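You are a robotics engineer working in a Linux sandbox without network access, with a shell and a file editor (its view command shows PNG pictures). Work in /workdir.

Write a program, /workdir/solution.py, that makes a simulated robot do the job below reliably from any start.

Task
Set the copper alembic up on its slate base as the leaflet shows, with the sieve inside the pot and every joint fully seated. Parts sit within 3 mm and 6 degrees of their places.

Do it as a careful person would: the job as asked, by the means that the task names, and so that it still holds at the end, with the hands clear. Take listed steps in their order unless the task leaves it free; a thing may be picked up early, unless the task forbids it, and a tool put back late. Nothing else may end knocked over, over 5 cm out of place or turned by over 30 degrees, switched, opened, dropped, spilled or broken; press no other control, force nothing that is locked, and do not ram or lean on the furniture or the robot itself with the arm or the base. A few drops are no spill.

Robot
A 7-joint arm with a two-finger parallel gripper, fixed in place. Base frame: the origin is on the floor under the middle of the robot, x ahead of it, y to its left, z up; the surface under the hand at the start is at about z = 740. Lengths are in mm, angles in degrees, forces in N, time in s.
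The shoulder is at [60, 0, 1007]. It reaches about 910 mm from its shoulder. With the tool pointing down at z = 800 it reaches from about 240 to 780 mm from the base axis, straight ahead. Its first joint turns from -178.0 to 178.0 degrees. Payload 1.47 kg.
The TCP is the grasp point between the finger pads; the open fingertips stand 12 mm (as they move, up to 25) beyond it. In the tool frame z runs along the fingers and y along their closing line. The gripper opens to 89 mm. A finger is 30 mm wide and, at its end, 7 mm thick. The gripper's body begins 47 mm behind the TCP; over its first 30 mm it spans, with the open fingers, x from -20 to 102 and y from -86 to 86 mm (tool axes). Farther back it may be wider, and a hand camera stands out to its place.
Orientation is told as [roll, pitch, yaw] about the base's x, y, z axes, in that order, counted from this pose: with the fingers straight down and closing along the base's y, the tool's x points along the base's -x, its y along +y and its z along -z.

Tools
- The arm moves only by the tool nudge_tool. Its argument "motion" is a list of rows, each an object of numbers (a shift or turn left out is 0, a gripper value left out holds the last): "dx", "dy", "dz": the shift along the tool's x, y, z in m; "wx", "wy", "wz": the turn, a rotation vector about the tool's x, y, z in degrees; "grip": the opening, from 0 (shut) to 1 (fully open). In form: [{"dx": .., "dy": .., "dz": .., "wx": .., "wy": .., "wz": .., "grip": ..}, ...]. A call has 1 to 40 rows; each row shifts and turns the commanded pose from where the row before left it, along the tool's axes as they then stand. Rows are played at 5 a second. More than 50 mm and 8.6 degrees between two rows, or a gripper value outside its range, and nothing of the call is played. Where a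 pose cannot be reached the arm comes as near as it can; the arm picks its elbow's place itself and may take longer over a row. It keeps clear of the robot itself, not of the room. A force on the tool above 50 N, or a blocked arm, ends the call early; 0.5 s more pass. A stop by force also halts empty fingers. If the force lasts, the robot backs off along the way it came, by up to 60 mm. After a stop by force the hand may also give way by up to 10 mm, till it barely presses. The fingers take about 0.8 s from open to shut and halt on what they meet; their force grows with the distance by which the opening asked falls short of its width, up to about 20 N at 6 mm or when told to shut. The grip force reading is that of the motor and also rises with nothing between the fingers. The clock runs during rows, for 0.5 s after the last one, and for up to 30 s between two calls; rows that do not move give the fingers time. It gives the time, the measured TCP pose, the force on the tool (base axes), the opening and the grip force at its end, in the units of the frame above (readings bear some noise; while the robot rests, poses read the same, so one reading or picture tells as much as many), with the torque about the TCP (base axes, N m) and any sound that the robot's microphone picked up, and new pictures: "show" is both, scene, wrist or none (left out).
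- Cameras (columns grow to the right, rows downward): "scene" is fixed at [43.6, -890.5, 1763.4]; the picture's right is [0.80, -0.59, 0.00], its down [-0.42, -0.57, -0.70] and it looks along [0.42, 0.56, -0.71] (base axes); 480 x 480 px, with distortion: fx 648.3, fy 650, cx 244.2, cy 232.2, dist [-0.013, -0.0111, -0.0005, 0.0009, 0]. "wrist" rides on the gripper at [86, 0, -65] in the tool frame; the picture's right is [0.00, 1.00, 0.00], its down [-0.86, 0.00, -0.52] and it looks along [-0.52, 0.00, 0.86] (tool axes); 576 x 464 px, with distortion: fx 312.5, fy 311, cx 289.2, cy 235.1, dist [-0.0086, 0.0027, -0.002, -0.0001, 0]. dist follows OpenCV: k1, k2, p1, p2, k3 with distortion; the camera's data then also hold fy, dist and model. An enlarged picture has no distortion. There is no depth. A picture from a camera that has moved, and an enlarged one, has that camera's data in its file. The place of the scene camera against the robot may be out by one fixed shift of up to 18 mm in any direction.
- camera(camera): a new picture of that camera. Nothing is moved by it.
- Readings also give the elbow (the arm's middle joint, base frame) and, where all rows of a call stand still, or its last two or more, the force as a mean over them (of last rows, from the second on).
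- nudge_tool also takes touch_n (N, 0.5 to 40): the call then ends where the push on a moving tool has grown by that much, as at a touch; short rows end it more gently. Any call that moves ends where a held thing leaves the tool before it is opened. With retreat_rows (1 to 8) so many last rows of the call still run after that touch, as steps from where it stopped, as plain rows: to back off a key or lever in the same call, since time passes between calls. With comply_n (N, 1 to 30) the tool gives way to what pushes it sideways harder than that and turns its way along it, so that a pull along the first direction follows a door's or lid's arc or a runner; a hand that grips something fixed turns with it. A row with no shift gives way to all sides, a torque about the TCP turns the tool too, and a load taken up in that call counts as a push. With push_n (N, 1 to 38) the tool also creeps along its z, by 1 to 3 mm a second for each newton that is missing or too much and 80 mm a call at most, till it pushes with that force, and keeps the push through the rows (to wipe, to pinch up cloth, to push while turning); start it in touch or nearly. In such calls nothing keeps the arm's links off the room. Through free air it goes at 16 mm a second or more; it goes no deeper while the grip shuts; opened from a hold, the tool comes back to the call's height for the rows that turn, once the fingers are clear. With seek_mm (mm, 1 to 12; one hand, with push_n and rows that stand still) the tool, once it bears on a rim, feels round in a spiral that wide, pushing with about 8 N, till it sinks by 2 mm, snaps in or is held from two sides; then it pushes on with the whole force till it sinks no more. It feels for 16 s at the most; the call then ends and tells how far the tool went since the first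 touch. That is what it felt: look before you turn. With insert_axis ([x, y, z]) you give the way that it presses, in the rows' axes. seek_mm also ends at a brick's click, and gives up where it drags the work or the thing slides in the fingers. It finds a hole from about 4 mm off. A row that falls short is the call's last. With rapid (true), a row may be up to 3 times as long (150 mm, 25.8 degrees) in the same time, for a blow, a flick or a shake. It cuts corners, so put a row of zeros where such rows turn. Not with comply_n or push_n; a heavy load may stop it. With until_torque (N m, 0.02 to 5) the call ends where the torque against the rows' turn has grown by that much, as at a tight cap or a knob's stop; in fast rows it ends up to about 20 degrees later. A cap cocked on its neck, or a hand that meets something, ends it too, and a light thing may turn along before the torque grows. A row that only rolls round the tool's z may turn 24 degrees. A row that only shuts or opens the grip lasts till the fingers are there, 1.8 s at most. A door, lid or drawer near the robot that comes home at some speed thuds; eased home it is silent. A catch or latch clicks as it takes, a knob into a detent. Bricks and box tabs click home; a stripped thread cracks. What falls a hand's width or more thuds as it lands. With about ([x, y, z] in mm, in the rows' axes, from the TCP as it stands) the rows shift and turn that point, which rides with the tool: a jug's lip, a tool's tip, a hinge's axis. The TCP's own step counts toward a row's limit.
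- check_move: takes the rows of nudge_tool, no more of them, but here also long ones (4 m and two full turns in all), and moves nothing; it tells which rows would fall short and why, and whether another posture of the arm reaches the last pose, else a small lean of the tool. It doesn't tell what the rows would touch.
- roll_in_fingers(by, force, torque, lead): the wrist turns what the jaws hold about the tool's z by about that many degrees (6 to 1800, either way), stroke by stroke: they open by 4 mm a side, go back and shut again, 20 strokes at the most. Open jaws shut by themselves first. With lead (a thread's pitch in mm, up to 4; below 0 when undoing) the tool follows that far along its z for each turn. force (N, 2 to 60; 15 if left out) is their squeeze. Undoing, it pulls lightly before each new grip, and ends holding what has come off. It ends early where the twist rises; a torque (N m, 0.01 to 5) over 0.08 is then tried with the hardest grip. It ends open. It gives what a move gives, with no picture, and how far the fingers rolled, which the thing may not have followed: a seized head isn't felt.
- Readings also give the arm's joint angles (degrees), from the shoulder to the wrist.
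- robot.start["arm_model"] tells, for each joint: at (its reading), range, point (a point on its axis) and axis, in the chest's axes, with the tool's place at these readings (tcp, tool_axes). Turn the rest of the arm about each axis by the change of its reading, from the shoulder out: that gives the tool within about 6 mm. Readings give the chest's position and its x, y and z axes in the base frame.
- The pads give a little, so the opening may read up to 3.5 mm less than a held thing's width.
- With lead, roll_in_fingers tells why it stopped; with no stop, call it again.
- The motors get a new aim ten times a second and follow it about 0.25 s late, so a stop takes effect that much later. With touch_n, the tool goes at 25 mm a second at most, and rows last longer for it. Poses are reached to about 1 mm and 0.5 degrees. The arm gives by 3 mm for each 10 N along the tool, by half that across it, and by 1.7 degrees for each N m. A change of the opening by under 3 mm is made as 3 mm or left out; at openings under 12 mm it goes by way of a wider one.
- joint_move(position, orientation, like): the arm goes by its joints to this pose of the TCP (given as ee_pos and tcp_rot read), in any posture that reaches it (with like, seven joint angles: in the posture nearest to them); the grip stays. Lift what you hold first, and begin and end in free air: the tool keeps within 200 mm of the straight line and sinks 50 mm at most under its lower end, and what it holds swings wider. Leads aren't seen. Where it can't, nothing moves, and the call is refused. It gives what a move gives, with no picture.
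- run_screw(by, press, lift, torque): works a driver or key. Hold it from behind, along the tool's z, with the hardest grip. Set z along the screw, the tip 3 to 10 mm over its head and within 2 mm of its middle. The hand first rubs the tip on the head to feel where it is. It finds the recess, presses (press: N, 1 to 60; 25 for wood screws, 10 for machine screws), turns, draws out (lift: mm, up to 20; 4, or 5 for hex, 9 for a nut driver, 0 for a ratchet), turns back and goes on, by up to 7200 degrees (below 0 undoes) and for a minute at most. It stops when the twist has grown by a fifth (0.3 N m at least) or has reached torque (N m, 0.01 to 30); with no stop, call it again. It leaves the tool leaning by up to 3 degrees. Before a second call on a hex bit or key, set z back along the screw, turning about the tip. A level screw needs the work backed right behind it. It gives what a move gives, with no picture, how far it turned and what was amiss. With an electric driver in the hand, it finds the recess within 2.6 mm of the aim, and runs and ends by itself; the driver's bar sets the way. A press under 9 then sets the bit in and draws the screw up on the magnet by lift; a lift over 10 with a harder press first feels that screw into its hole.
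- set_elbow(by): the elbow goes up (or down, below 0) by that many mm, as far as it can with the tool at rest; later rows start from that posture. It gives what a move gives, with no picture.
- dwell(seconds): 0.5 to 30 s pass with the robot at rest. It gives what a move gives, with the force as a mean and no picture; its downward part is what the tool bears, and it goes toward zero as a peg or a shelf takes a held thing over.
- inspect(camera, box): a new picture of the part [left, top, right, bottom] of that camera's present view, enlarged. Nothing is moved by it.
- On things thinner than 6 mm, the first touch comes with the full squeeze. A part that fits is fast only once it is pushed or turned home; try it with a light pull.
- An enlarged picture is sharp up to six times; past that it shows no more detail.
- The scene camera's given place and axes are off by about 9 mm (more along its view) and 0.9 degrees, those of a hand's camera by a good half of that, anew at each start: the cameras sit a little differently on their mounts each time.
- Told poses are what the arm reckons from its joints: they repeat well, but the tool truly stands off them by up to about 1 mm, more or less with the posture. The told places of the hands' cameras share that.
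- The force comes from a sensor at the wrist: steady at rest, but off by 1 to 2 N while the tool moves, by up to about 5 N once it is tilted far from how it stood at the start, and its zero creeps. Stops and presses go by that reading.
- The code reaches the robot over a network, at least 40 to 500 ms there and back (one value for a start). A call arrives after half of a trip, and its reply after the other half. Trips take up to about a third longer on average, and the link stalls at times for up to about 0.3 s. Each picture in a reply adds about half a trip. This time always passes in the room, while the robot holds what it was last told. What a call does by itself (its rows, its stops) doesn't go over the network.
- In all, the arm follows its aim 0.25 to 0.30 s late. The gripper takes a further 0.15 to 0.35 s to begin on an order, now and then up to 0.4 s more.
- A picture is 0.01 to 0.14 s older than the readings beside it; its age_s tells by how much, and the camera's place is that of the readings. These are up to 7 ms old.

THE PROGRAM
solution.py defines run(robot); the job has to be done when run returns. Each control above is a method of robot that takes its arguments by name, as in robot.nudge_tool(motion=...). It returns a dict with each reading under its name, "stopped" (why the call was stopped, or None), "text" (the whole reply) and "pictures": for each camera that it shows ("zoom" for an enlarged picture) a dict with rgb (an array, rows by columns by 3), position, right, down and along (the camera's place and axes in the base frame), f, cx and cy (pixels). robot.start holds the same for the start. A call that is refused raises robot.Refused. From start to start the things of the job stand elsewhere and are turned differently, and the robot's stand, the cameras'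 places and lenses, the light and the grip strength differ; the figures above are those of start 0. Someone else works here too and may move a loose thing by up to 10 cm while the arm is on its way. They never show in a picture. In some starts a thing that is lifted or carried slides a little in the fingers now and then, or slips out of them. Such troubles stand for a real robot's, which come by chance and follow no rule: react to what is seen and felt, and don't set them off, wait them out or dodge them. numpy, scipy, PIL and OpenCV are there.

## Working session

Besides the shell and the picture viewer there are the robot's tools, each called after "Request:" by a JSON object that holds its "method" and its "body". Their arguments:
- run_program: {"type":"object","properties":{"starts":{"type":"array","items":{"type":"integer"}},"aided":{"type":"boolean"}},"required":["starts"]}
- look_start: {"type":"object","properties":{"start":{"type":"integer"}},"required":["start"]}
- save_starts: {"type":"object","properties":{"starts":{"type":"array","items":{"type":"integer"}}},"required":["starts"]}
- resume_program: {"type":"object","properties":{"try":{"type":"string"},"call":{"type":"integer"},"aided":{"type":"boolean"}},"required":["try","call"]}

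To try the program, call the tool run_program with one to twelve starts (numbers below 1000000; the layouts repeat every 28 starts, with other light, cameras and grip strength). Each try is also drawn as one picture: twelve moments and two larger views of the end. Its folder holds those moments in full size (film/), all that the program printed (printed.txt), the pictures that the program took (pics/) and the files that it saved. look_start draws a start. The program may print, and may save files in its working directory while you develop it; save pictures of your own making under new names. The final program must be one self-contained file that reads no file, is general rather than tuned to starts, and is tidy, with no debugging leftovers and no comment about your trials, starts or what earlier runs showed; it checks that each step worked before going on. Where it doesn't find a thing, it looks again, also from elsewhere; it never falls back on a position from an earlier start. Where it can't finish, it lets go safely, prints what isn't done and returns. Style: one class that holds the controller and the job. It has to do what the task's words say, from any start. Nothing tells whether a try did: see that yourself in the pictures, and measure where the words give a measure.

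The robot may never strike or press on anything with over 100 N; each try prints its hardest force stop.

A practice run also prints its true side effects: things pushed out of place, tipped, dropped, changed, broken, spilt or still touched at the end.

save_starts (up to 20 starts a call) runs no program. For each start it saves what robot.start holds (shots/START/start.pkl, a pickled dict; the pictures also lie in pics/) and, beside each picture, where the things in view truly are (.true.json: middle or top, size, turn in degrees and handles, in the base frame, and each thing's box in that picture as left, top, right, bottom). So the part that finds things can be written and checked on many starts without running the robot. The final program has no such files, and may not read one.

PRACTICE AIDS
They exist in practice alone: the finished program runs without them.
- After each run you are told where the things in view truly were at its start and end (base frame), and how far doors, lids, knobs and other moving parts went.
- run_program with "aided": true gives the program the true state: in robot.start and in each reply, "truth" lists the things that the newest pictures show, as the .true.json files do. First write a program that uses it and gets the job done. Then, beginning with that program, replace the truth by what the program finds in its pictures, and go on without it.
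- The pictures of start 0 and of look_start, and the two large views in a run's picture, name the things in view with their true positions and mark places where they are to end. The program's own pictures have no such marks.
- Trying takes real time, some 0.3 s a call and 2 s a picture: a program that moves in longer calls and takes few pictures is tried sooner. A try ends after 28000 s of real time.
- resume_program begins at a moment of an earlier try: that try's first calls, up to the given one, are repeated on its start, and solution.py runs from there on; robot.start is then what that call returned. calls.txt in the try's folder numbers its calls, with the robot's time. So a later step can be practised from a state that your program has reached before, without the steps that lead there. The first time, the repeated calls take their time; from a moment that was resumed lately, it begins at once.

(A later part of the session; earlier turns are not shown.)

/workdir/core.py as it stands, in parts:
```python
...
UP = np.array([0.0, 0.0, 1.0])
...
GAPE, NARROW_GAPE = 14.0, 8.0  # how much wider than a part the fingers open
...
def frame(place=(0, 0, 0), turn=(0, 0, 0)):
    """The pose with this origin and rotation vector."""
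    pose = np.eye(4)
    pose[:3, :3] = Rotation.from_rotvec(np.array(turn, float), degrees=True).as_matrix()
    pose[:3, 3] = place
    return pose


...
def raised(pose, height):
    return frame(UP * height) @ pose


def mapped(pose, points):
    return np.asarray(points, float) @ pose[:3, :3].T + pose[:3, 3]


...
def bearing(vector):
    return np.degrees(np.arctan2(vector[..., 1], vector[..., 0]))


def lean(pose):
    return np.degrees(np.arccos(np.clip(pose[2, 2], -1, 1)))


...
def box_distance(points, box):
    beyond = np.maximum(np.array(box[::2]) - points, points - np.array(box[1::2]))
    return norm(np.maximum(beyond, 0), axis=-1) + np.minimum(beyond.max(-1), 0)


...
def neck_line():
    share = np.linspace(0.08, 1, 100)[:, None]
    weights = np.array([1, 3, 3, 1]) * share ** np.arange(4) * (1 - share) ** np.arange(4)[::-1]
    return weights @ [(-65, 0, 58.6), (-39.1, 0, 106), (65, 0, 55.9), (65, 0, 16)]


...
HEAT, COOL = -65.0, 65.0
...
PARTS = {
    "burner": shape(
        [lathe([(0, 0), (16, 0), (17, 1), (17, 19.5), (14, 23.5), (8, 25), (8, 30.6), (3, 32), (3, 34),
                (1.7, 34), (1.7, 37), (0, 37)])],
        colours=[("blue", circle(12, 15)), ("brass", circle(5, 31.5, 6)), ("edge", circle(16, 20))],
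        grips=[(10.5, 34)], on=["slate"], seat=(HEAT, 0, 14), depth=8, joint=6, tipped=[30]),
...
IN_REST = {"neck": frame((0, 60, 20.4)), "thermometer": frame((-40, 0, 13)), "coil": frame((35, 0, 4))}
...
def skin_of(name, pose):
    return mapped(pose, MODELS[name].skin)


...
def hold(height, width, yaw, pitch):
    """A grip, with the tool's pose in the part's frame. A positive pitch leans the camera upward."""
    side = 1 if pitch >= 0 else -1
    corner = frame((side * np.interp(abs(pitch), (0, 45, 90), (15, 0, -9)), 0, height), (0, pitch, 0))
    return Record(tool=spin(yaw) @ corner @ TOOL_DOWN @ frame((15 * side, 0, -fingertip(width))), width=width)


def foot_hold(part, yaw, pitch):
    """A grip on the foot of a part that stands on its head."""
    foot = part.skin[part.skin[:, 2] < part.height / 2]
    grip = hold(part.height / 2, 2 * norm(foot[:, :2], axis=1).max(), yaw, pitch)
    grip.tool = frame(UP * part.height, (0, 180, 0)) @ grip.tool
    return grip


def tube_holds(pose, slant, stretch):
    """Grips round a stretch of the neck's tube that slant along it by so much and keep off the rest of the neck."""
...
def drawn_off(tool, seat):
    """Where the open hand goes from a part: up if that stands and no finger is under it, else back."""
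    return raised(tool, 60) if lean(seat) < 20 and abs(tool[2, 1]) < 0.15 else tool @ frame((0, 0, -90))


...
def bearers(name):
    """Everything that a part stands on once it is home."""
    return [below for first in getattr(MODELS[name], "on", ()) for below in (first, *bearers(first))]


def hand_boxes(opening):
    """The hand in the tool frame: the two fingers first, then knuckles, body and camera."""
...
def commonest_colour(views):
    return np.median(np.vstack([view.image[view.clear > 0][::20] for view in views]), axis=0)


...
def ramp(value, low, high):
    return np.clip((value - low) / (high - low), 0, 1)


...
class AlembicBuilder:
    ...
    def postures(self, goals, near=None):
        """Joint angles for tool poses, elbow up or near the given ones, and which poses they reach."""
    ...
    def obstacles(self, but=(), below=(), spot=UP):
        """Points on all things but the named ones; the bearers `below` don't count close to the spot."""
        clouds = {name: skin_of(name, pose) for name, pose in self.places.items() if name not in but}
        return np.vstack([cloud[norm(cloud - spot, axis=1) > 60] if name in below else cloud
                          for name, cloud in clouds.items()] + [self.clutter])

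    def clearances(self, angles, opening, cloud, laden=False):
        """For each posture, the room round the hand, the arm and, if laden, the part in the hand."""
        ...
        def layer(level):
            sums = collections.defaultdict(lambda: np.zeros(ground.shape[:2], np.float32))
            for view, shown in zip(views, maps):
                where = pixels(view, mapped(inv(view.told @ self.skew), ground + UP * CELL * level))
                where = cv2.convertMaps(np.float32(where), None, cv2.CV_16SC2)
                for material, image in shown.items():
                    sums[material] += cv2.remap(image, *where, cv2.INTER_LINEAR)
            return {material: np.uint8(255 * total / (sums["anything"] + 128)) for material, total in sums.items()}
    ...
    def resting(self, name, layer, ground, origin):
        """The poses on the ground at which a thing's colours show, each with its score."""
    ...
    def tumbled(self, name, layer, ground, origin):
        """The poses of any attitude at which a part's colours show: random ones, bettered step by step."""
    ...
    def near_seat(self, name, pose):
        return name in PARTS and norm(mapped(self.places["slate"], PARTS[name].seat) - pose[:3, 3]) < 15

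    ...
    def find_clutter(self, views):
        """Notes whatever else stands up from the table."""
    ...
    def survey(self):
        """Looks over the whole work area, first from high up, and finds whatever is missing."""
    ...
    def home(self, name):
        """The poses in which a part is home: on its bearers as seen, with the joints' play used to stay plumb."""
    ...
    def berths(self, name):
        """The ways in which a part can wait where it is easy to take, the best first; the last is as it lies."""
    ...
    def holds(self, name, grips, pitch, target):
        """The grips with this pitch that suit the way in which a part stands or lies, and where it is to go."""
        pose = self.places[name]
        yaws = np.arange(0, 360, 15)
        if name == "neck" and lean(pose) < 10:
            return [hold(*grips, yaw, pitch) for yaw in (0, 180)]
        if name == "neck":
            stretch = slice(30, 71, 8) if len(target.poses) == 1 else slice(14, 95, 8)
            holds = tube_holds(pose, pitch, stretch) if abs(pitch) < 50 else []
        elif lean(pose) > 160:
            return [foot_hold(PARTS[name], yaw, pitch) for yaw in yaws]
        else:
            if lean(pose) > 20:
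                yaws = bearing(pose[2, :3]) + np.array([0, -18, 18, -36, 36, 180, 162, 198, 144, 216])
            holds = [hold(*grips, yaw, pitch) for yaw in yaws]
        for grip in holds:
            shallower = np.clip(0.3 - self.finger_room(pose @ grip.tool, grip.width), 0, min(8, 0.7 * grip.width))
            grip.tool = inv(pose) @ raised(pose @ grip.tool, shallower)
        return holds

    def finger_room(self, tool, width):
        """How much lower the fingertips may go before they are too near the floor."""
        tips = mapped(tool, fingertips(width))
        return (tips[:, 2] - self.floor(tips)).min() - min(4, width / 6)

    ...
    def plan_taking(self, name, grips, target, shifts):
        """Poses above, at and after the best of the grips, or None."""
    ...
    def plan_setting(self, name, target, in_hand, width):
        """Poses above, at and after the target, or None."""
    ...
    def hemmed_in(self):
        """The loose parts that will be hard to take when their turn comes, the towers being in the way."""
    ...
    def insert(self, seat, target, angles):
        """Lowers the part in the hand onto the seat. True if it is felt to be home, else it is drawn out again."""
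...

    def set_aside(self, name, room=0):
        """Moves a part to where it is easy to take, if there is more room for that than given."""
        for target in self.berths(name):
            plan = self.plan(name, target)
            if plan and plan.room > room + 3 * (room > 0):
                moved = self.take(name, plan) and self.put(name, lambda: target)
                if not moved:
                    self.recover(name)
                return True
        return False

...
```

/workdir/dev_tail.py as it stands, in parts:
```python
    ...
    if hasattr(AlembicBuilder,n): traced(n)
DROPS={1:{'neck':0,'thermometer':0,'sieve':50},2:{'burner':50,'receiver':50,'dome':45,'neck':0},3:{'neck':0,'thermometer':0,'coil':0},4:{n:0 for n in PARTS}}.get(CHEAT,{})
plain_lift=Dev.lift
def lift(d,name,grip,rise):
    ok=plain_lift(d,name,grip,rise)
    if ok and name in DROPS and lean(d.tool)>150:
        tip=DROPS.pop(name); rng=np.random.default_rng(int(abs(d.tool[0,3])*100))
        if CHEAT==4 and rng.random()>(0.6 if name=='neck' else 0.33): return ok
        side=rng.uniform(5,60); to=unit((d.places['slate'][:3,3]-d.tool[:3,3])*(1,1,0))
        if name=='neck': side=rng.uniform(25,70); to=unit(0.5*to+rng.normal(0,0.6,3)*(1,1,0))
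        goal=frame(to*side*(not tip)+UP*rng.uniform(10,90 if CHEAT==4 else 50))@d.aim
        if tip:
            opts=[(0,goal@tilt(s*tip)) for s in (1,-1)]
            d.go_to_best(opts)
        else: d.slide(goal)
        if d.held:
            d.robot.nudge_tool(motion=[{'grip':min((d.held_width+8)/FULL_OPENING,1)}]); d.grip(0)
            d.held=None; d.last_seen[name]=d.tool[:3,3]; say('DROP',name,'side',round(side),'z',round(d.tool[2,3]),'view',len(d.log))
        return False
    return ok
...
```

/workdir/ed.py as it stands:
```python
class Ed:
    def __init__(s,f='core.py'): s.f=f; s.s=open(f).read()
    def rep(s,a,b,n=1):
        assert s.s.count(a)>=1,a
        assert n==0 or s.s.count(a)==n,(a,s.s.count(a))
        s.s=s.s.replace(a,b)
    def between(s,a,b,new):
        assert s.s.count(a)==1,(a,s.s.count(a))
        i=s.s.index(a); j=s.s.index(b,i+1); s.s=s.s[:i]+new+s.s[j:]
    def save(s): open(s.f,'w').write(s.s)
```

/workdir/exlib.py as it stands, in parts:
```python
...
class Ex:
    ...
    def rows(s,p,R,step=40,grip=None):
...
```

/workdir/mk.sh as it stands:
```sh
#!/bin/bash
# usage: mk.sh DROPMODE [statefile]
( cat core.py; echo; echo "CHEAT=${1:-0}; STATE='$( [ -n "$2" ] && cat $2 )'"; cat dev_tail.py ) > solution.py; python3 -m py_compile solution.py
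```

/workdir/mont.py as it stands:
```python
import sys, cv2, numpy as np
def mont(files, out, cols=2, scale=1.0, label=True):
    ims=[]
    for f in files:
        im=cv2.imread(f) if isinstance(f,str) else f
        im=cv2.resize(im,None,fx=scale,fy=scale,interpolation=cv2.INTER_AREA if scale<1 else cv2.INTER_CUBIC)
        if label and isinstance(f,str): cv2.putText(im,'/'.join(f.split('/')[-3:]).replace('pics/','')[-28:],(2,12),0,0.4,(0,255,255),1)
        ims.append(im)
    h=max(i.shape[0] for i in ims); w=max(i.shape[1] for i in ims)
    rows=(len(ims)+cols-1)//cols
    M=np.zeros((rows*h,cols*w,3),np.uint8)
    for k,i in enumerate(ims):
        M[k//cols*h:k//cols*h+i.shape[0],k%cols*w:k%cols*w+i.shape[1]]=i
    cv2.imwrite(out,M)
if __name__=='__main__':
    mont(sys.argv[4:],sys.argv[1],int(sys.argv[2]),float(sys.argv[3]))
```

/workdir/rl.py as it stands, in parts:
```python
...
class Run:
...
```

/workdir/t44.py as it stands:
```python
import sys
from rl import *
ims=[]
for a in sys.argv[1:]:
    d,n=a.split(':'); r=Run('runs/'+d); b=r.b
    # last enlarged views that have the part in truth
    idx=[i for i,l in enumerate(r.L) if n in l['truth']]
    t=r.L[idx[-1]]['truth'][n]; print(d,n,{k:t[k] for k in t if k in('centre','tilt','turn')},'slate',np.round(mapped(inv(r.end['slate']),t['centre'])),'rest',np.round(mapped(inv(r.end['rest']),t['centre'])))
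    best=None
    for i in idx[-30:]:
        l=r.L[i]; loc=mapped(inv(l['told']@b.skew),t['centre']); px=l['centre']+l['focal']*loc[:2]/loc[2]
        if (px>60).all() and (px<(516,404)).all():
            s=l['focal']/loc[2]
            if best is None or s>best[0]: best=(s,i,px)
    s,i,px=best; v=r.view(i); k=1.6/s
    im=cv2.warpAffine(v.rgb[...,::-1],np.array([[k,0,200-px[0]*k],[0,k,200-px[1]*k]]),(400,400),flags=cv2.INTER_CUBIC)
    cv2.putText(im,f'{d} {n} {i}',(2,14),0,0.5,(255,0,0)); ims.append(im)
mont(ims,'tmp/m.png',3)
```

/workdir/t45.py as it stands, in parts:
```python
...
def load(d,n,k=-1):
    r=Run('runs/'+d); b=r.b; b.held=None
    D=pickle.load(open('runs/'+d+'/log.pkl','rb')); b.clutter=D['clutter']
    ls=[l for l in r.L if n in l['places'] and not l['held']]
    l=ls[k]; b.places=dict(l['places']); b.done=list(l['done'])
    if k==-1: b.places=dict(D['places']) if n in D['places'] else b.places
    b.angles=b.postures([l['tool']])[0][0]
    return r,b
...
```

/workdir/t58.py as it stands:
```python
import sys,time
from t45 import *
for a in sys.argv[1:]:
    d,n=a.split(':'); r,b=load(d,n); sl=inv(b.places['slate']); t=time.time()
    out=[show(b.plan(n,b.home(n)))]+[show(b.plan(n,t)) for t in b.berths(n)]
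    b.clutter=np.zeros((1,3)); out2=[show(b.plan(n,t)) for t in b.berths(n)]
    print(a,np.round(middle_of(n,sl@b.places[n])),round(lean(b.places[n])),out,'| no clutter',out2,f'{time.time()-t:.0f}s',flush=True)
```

View /workdir/tmp/m.png

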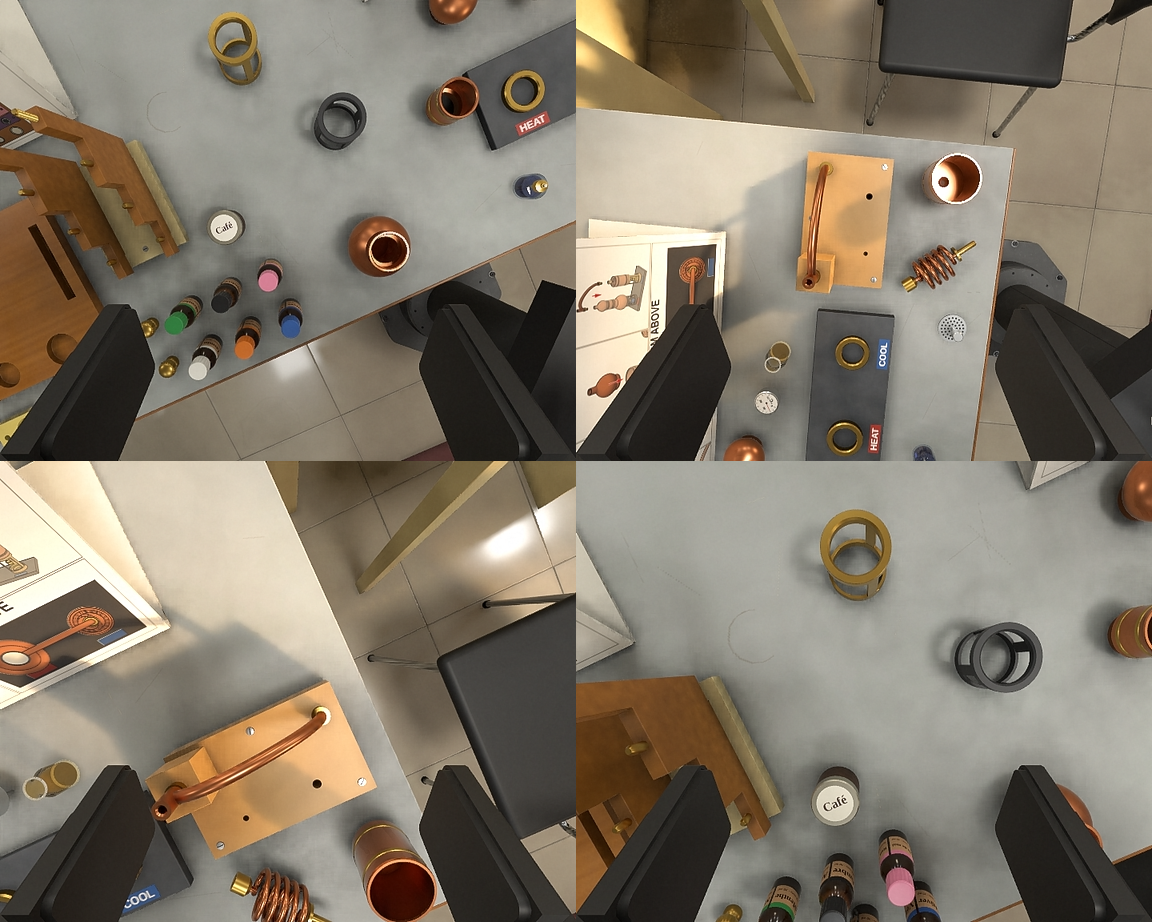

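```bash
cd /workdir && export OMP_NUM_THREADS=1 && python3 - <<'EOF'
from ed import Ed
e=Ed()
e.rep('(layer(level)["table"] < 25) & (layer(level)["other"] > 165)','(layer(level)["pale"] < 30) & (layer(level)["other"] > 165)')
e.rep('''"pale": grey * ramp(light, -0.6, -0.35), "table": table, "other": 1 - table,''','''"pale": grey * ramp(light, -0.6, -0.35), "other": 1 - table,''')
e.save()
EOF
grep -n '"table"' core.py; cat > t62.py <<'EOF'
import sys
from rl import *
ims=[]
for d in sys.argv[1:]:
    r=Run('runs/'+d); V=r.survey(); b=r.b; b.table_colour=commonest_colour(V[:4])
    b.places=dict([l['places'] for l in r.L if l['stack'] and l['stack'][0][0] in('install','take','set_aside')][0]); sl=inv(b.places['slate'])
    b.find_clutter(V); im=np.full((200,300,3),255,np.uint8)
    def put(P,col):
        for p in mapped(sl,P): im[int(np.clip(110-p[1]*.3,0,199)),int(np.clip(180+p[0]*.3,0,299))]=col
    for m,p in b.places.items(): put(skin_of(m,p),(150,150,150))
    c=b.clutter; put(c,(255,0,0)); put(c[c[:,2]>800],(0,0,255)); cv2.putText(im,d[4:],(2,194),0,0.4,(0,0,0)); ims.append(im)
mont(ims,'tmp/m.png',4)
EOF
python3 t62.py 027_start{28..39} 024_start{42,44,46,47}
```

```text
(no output)
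```

View /workdir/tmp/m.png

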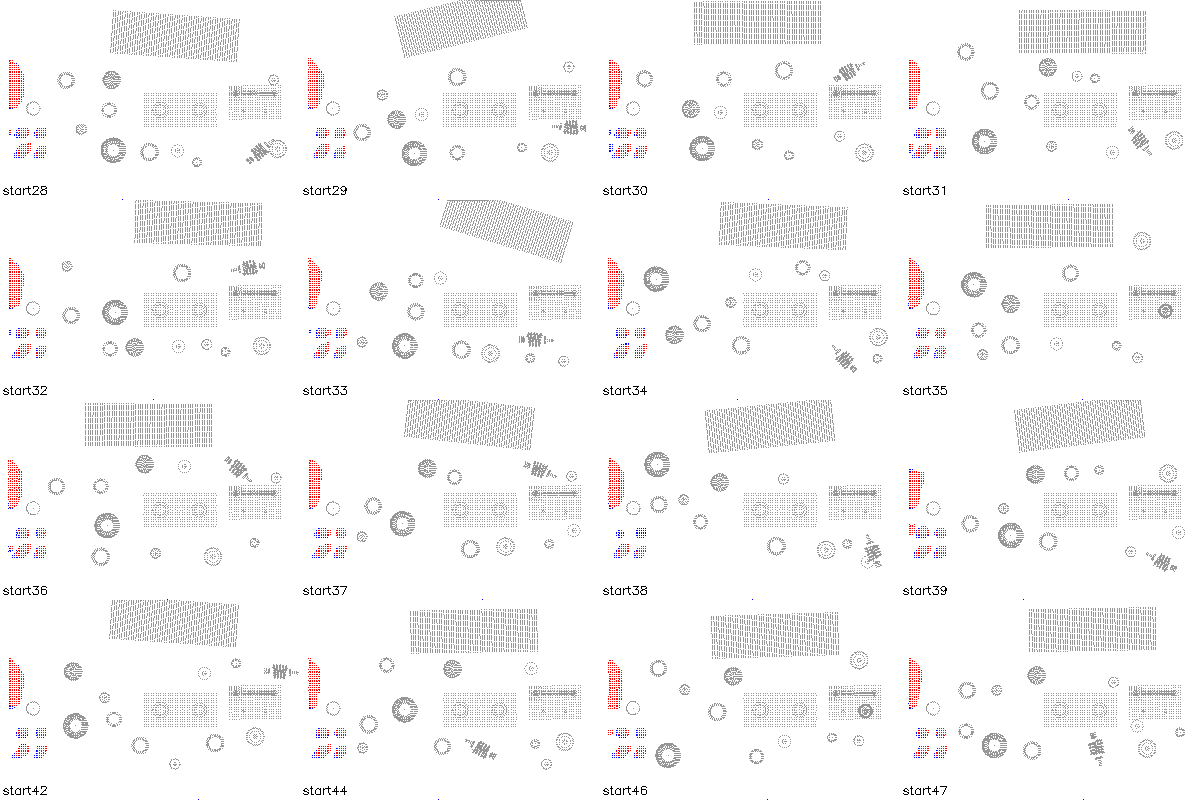

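```bash
cd /workdir && export OMP_NUM_THREADS=1 && sed -i 's/slice(14, 95, 8)/slice(14, 87, 8)/' core.py && cat > t63.py <<'EOF'
import sys,time
from t45 import *
d,n=sys.argv[1].split(':'); r,b=load(d,n); sl=inv(b.places['slate']); b.clutter=np.zeros((1,3))
T=list(b.berths(n))[-1]; pose=b.places[n]; cloud=b.obstacles([n])
for pitch in (0,12,-12,24,-24,36,-36):
    H=b.holds(n,PARTS[n].grips[0],pitch,T); rows=[]
    for g in H:
        G=pose@g.tool
        if lean(G)<=118 or b.finger_room(G,g.width)<=0: continue
        a,ok=b.postures([G]); 
        if ok[0]: rows.append((round(b.clearances(a,24,cloud)[0],1),np.round(g.tool[:3,3]).astype(int).tolist(),round(180-lean(G))))
    print(pitch,len(H),len(rows),sorted(rows)[::-1][:4], sorted({x[1][0] for x in rows})[::6])
EOF
python3 t63.py 027_start30:neck
```

```text
0 150 0 [] []
12 153 0 [] []
-12 144 0 [] []
24 147 0 [] []
-24 141 0 [] []
36 139 0 [] []
-36 135 0 [] []
```

```bash
cd /workdir && export OMP_NUM_THREADS=1 && cat > t64.py <<'EOF'
import sys,time
from t45 import *
d,n=sys.argv[1].split(':'); r,b=load(d,n); sl=inv(b.places['slate']); b.clutter=np.zeros((1,3))
T=list(b.berths(n))[-1]; pose=b.places[n]; cloud=b.obstacles([n]); print(np.round(pose,2),b.table)
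H=b.holds(n,PARTS[n].grips[0],0,T)
for g in H[::5]:
    G=pose@g.tool; a,ok=b.postures([G]); print(np.round(g.tool[:3,3]),np.round(G[:3,3]),round(180-lean(G)),round(b.finger_room(G,10),1),ok[0],np.round(a[0]))
EOF
python3 t64.py 027_start30:neck
```

```text
[[ 4.0000e-01 -1.0000e-01 -9.1000e-01  7.0799e+02]
 [-9.1000e-01 -1.0000e-01 -3.9000e-01  3.0577e+02]
 [-5.0000e-02  9.9000e-01 -1.4000e-01  7.5494e+02]
 [ 0.0000e+00  0.0000e+00  0.0000e+00  1.0000e+00]] 740.0
[-37.  13.  61.] [636. 314. 762.] 60 -10.9 False [ 14.  79.  30.  28.  -8. 112. 110.]
[-42.  19.  85.] [611. 309. 765.] 45 -29.7 True [ 49.  43. -14. 121.  21. -26. -79.]
[-28.  22.  71.] [630. 302. 768.] 15 -25.2 True [26. 65.  1. 47.  3. 83. 92.]
[-29.  17.  89.] [613. 295. 761.] 60 -34.4 True [ 31.  51.  -1. 123.   5. -54.  94.]
[-28.  23.  75.] [626. 300. 769.] 3 -28.6 True [ 26.  47.   1.  83.   3.  51. -88.]
[-18.  16.  63.] [642. 295. 764.] 45 -22.6 False [ 29.  77.  -7.  28.   4. 108.  83.]
[-15.  22.  82.] [625. 285. 766.] 30 -37.6 True [ 17.  37.  10. 115.   4.  -2.  77.]
[-15.  22.  82.] [625. 285. 766.] 30 -37.6 True [  17.   37.   10.  116.    4.   -2. -102.]
[-18.  16.  63.] [642. 295. 764.] 45 -22.6 False [ 29.  77.  -6.  28.   4. 108. -97.]
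[-4. 21. 67.] [643. 281. 767.] 15 -25.5 True [27. 66. -1. 45. -2. 84. 78.]
[ 1. 17. 85.] [629. 270. 760.] 60 -34.7 True [ 10.  53.   6. 119. -26. -50.  90.]
[-3. 23. 71.] [640. 278. 768.] 1 -28.9 True [  25.   47.    0.   81.    1.   52. -105.]
[ 5. 13. 55.] [659. 278. 760.] 60 -19.9 False [ 40.  80. -34.  28.  11. 111.  63.]
[11. 23. 70.] [646. 265. 767.] 15 -33.7 True [21. 40.  3. 99.  8. 27. 60.]
[14. 20. 77.] [641. 260. 763.] 45 -30.4 True [ -11.   48.   30.  118.  -23.  -19. -109.]
[ 7. 19. 59.] [655. 274. 766.] 30 -25.0 False [  31.   76.  -10.   28.    0.   99. -110.]
[19. 19. 54.] [664. 266. 766.] 30 -25.1 False [ 32.  77. -14.  28.   0.  97.  64.]
[28. 20. 71.] [653. 250. 763.] 45 -40.4 True [-22.  53.  42. 116. -12. -12.  47.]
[24. 23. 64.] [657. 256. 767.] 15 -33.8 True [  19.   41.    4.   97.    9.   29. -128.]
[16. 13. 50.] [668. 270. 760.] 60 -20.0 False [  43.   82.  -42.   28.   12.  109. -124.]
[34. 23. 54.] [671. 251. 768.] 2 -28.8 True [23. 50. -0. 76. -1. 53. 56.]
[42. 17. 66.] [663. 240. 760.] 60 -34.6 False [ -40.   76.   56.  113.  -29.  -12. -146.]
[32. 21. 50.] [673. 255. 768.] 15 -25.4 True [  27.   67.   -2.   44.   -8.   81. -120.]
[39. 19. 40.] [685. 252. 767.] 30 -21.3 False [ 34.  78. -21.  28.   0.  93.  52.]
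[52. 20. 55.] [677. 235. 764.] 45 -30.1 True [ -3.  45.  23. 101.  70.  19. -30.]
[47. 23. 49.] [680. 241. 768.] 15 -33.4 True [  16.   44.    4.   91.   11.   33. -145.]
[43. 13. 29.] [697. 254. 762.] 60 -12.3 False [ 47.  87. -52.  28.   7. 100.  40.]
[56. 23. 40.] [692. 237. 769.] 15 -33.0 True [15. 46.  4. 87. 12. 36. 25.]
[61. 19. 45.] [690. 230. 765.] 45 -29.7 False [ -32.   65.   53.  100.  -10.   15. -163.]
[47. 20. 33.] [695. 248. 767.] 30 -20.9 False [  36.   79.  -25.   28.    0.   90. -136.]
```

```bash
cd /workdir && export OMP_NUM_THREADS=1 && sed -i 's/slice(14, 87, 8)/slice(10, 87, 6)/' core.py && python3 t63.py 027_start30:neck | cut -c1-200;  sed -i 's/slice(10, 87, 6)/slice(12, 87, 8)/' core.py && python3 t63.py 027_start30:neck | cut -c1-200
```

```text
0 195 0 [] []
12 201 0 [] []
-12 190 0 [] []
24 196 0 [] []
-24 185 0 [] []
36 182 0 [] []
-36 178 0 [] []
0 142 0 [] []
12 150 0 [] []
-12 142 0 [] []
24 146 0 [] []
-24 138 0 [] []
36 134 0 [] []
-36 131 0 [] []
```

```bash
cd /workdir && export OMP_NUM_THREADS=1 && cat t53.py; for s in 37 39; do grep -E "DROP|moved coil|doubt coil" runs/027_start$s/dbg.txt | head -6; done; python3 t44.py 027_start37:coil 027_start39:coil 027_start36:thermometer
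```

```text
"""replays the near searches for a lost part; prints the rank of the true candidate"""
import sys,time,itertools
from rl import *
def groups(r):
    idx=[i for i,l in enumerate(r.L) if l['stack'] and l['stack'][-1][0]=='look_again']
    out=[]
    for i in idx:
        if out and i==out[-1][-1]+1 and len(out[-1])<4: out[-1].append(i)
        else: out.append([i])
    return out
if __name__=='__main__':
  for a in sys.argv[1:]:
    d,n=a.split(':'); r=Run('runs/'+d); b=r.b; D=pickle.load(open('runs/'+d+'/log.pkl','rb')); b.table_colour=D['table_colour']; last=None; k=0
    for g in groups(r):
        T=[r.L[i]['truth'][n] for i in g if n in r.L[i]['truth']]
        if n in r.L[g[0]]['places'] or not T: continue
        t=T[0]; k=k+1 if last==t['centre'] else 0; last=t['centre']
        if k>1: continue
        V=[r.view(i) for i in g]; b.done=V[0].l['done']; b.last_seen={n:np.array(t['centre'])}
        x,y,_=mapped(inv(b.places['slate']),t['centre']); ground=b.ground(b.places['slate'],(x-240,x+240,y-240,y+240)); layer=b.colour_layers(V,ground)
        C=b.candidates(n,layer,ground,b.places['slate']); c=(0,0,PARTS[n].height/2)
        C=[(s,p) for s,p in C if not b.taken(n,p)]; U=[]
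        for s,p in C:
            if (lean(p)<20)==(t['tilt']<20) and not any(alike(n,p,q) for _,q in U): U.append((s,p))
            if len(U)>=60: break
        near=[(i,s,p) for i,(s,p) in enumerate(U) if norm(mapped(p,c)-t['centre'])<10 and abs(lean(p)-t['tilt'])<25]
        out=[]
        for i,s,p in near[:4]:
            q,u=b.verify(n,p,V); out.append(f'#{i} c{s:.2f} u{u:.2f} e{norm(mapped(q,c)-t["centre"]):.0f}')
        top=[f'c{s:.2f}/u{b.verify(n,p,V)[1]:.2f}/d{norm(mapped(p,c)-t["centre"]):.0f}/l{lean(p):.0f}' for s,p in U[:5]]
        print(a,g[0],'tilt',t['tilt'],out,'| top',*top,flush=True)
DROP coil side 27 z 851 view 92
   NOTE moved coil call 360 [537.0, 379.0, 796.0] -> [536.0, 378.0, 871.0] tilt 180
   NOTE moved coil call 361 [536.0, 378.0, 871.0] -> [536.0, 378.0, 796.0] tilt 180
DROP coil side 59 z 858 view 92
      doubt coil -> m0.00 c0.60 lean0 err [151.7, 512.1, 830.0] tilt 0.0/90
        doubt coil -> m0.00 c0.60 lean0 err [161.1, 515.0, 830.0] tilt 0.0/90
027_start37 coil {'centre': [536.0, 378.0, 796.0], 'tilt': 180} slate [122. 136.  56.] rest [-129.  142.   56.]
027_start39 coil {'centre': [387.0, -332.0, 23.0], 'tilt': 90} slate [ 319. -472. -717.] rest [  64. -467. -717.]
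027_start36 thermometer {'centre': [144.0, 483.0, 757.0], 'tilt': 90} slate [-279. -117.   17.] rest [-531. -108.   17.]
```

```bash
cd /workdir && export OMP_NUM_THREADS=1 && cat > e7.py <<'EOF'
from ed import Ed
e=Ed()
e.between('def tube_holds(','def drawn_off(','''def neck_holds(pose, slant, points, directions, width):
    """Grips round the neck at these points that slant along it by so much and keep off the rest of it."""
    skin, holds = PARTS["neck"].skin, []
    for point, along in zip(points, directions):
        others = skin[norm(skin - point, axis=1) > 9 + width / 2]
        for way, roll in itertools.product((along, -along), range(-60, 61, 15)):
            axis = frame(point, (0, np.degrees(np.arctan2(way[0], way[2])), 0))
            yaw = bearing((pose @ axis)[2, :3]) + roll + 180 * (slant < 0)
            grip = hold(abs(slant) / 3 - 15, width, yaw, np.copysign(90 + abs(slant), slant))
            grip.tool = axis @ grip.tool
            local = mapped(inv(grip.tool), others)
            if min(box_distance(local, box).min() for box in hand_boxes(width + GAPE)) > 2.5:
                holds.append(grip)
    return holds


''')
e.between('    def holds(self, name, grips, pitch, target):','    def finger_room(','''    def holds(self, name, pitch, exact):
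        """Sets of grips with this pitch that suit how a part stands or lies; if exact, those to fit it by."""
        pose, part, yaws = self.places[name], PARTS[name], np.arange(0, 360, 15)
        if name == "neck" and lean(pose) < 10:
            return [[hold(*part.grips[0], yaw, pitch) for yaw in (0, 180)]]
        if lean(pose) > 160 and name != "neck":
            return [[foot_hold(part, yaw, pitch) for yaw in yaws]]
        if name == "neck":
            line, stretch = neck_line(), slice(30, 71, 8) if exact else slice(14, 87, 8)
            tube = line[stretch], np.gradient(line, axis=0)[stretch], 10
            collars = [(HEAT, 0, 47), (COOL, 0, 5)], [UP, UP], 17
            sets = [neck_holds(pose, pitch, *spots) for spots in (tube, collars)[:2 - exact] if abs(pitch) < 50]
        else:
            if lean(pose) > 20:
                yaws = bearing(pose[2, :3]) + np.array([0, -18, 18, -36, 36, 180, 162, 198, 144, 216])
            grips = part.grips[:1 if exact or min(lean(pose), abs(pitch)) < 55 else None]
            sets = [[hold(*grip, yaw, pitch) for yaw in yaws] for grip in grips]
        for grip in itertools.chain(*sets):
            shallower = np.clip(0.3 - self.finger_room(pose @ grip.tool, grip.width), 0, min(8, 0.7 * grip.width))
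            grip.tool = inv(pose) @ raised(pose @ grip.tool, shallower)
        return sets

''')
e.between('''            for grips in target.grips[:None if min(slant''','''    def hemmed_in(''','''            extra = 10 * (pitch > 70) + 25 * (abs(pitch) > 110)
            if best and best.cost < extra + 0.3 * abs(abs(pitch) - slant):
                continue
            for grips in self.holds(name, pitch, target.exact):
                taking = self.plan_taking(name, grips, target, shifts)
                setting = taking and self.plan_setting(name, target, inv(taking.tag.tool), taking.tag.width)
                if setting:
                    taking.cost += extra + setting.cost
                    best = taking if best is None or taking.cost < best.cost else best
        return best

''')
e.rep('''        return Record(poses=poses, on=part.on, below=bearers(name), depth=part.depth, joint=part.joint,
                      grips=part.grips[:1])''','''        return Record(poses=poses, on=part.on, below=bearers(name), depth=part.depth, joint=part.joint, exact=True)''')
e.rep('depth=20, joint=30, grips=part.grips)','depth=20, joint=30, exact=True)')
e.rep('''depth=20, joint=10,
                             grips=part.grips)''','''depth=20, joint=10,
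                             exact=False)''')
e.rep('depth=10, joint=10, grips=part.grips)','depth=10, joint=10, exact=False)')
e.rep('''        found = (self.tumbled if name == "neck" else self.resting)(name, layer, ground, origin)
''','''        found = [] if name == "neck" else self.resting(name, layer, ground, origin)
        if name == "neck" or name == "coil" and name in self.last_seen:
            found += self.tumbled(name, layer, ground, origin)
''')
e.save()
EOF
PYTHONPATH=. python3 e7.py && python3 t58.py 027_start30:neck 027_start31:neck 027_start34:neck; python3 t53.py 027_start37:coil
```

```text
027_start30:neck [228. 118.   9.] 98 ['None', 'None', 'None', 'None', 'None', 'lean4 r23 c92', 'lean4 r23 c19'] | no clutter ['None', 'None', 'None', 'None', 'lean4 r23 c92', 'lean4 r23 c19'] 26s
027_start31:neck [294. 103.   9.] 97 ['None', 'None', 'None', 'lean32 r4 c90', 'lean32 r4 c91', 'lean32 r4 c93', 'lean32 r4 c96'] | no clutter ['None', 'lean1 r18 c14', 'lean1 r18 c16', 'lean12 r19 c22', 'lean12 r19 c25', 'lean1 r18 c13'] 52s
027_start34:neck [162. 114.  20.] 110 ['None', 'None', 'None', 'None', 'lean22 r12 c62', 'lean14 r20 c46', 'lean4 r18 c30'] | no clutter ['None', 'None', 'None', 'lean22 r12 c57', 'lean4 r18 c37', 'lean4 r18 c30'] 65s
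027_start37:coil 96 tilt 180 ['#0 c0.64 u0.48 e0'] | top c0.64/u0.48/d3/l179 c0.55/u0.23/d24/l24 c0.54/u0.25/d26/l23 c0.53/u0.28/d23/l178 c0.51/u0.10/d179/l107
027_start37:coil 114 tilt 180 ['#0 c0.64 u0.49 e1'] | top c0.64/u0.48/d2/l176 c0.57/u0.22/d30/l22 c0.56/u0.26/d18/l22 c0.55/u0.25/d28/l20 c0.54/u0.25/d28/l25
```

```bash
cd /workdir && export OMP_NUM_THREADS=1 && cat > e8.py <<'EOF'
from ed import Ed
e=Ed()
e.between('    def candidates(self, name, layer, ground, origin):','    def near_seat(','''    def candidates(self, name, layer, ground, origin):
        """Queues of (score, pose) at which a thing may be; those to be tried first come first."""
        found = (self.tumbled if name == "neck" else self.resting)(name, layer, ground, origin)
        if name in IN_REST and "rest" in self.places and not (name == "neck" and name in self.last_seen):
            found.insert(0, (0.6, self.places["rest"] @ IN_REST[name]))
        if name in self.last_seen and set(bearers(name)) <= {"slate", *self.done}:
            found.insert(0, (0.6, self.home(name).poses[0]))
        queues = [[(score, pose) for score, pose in found if (lean(pose) < 20) == upright] for upright in (True, False)]
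        if name == "coil" and name in self.last_seen:
            queues.append(self.tumbled(name, layer, ground, origin))
        return queues

''')
e.between('''        candidates = {name: self.candidates(''','''        trials = []
        while waiting''','''        waiting = {name: self.candidates(name, layer, ground, origin) for name in names}
        candidates = {name: sorted(itertools.chain(*queues), key=lambda found: -found[0])
                      for name, queues in waiting.items()}
''')
e.save()
EOF
PYTHONPATH=. python3 e8.py && sed -i 's/C=b.candidates(n,layer,ground,b.places\[.slate.\]);/C=sum(b.candidates(n,layer,ground,b.places["slate"]),[]);/' t53.py && awk 'length>120{print FILENAME": "FNR}' core.py; python3 -m pyflakes core.py 2>/dev/null; grep -n "def lift" dev_tail.py; python3 - <<'EOF'
import re
s=open('/workdir/dev_tail.py').read()
# drops like the real ones: low and near the place the part was taken from
s=s.replace("4:{n:0 for n in PARTS}}","4:{n:0 for n in PARTS},5:{n:0 for n in PARTS}}")
s=s.replace("        side=rng.uniform(5,60);","        if CHEAT==5 and rng.random()>{'neck':0.7,'thermometer':0.8,'coil':0.3}.get(name,0.2): return ok\n        side=rng.uniform(0,50);")
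open('/workdir/dev_tail.py','w').write(s)
EOF
grep -h -B3 "left the tool" runs/02[0-7]*/dbg.txt | grep -c STOP; python3 - <<'EOF'
import glob,re
# where in the handling did real slip-outs happen
for f in sorted(glob.glob('/workdir/runs/0[12]*/dbg.txt')):
    L=open(f).read().split('\n')
    for i,l in enumerate(L):
        if 'left the tool' in l:
            tk=[x for x in L[:i] if '> take' in x]
            if tk: 
                n=tk[-1].split()[2]; ph=[x.split()[1] for x in L[:i] if re.match(r'\s*> (take|put)',x)][-1]
                print(n[:5]+':'+ph[0],end=' ')
EOF
```

```text
106:def lift(d,name,grip,rise):
11
stand:p coil:t stove:t dome:t dome:p bucke:p colum:p burne:t burne:t stand:p bucke:p neck:t recei:t coil:p coil:p burne:t burne:t burne:t coil:p coil:t neck:p 
```

```bash
cd /workdir && ./mk.sh 5
```

```text
(no output)
```

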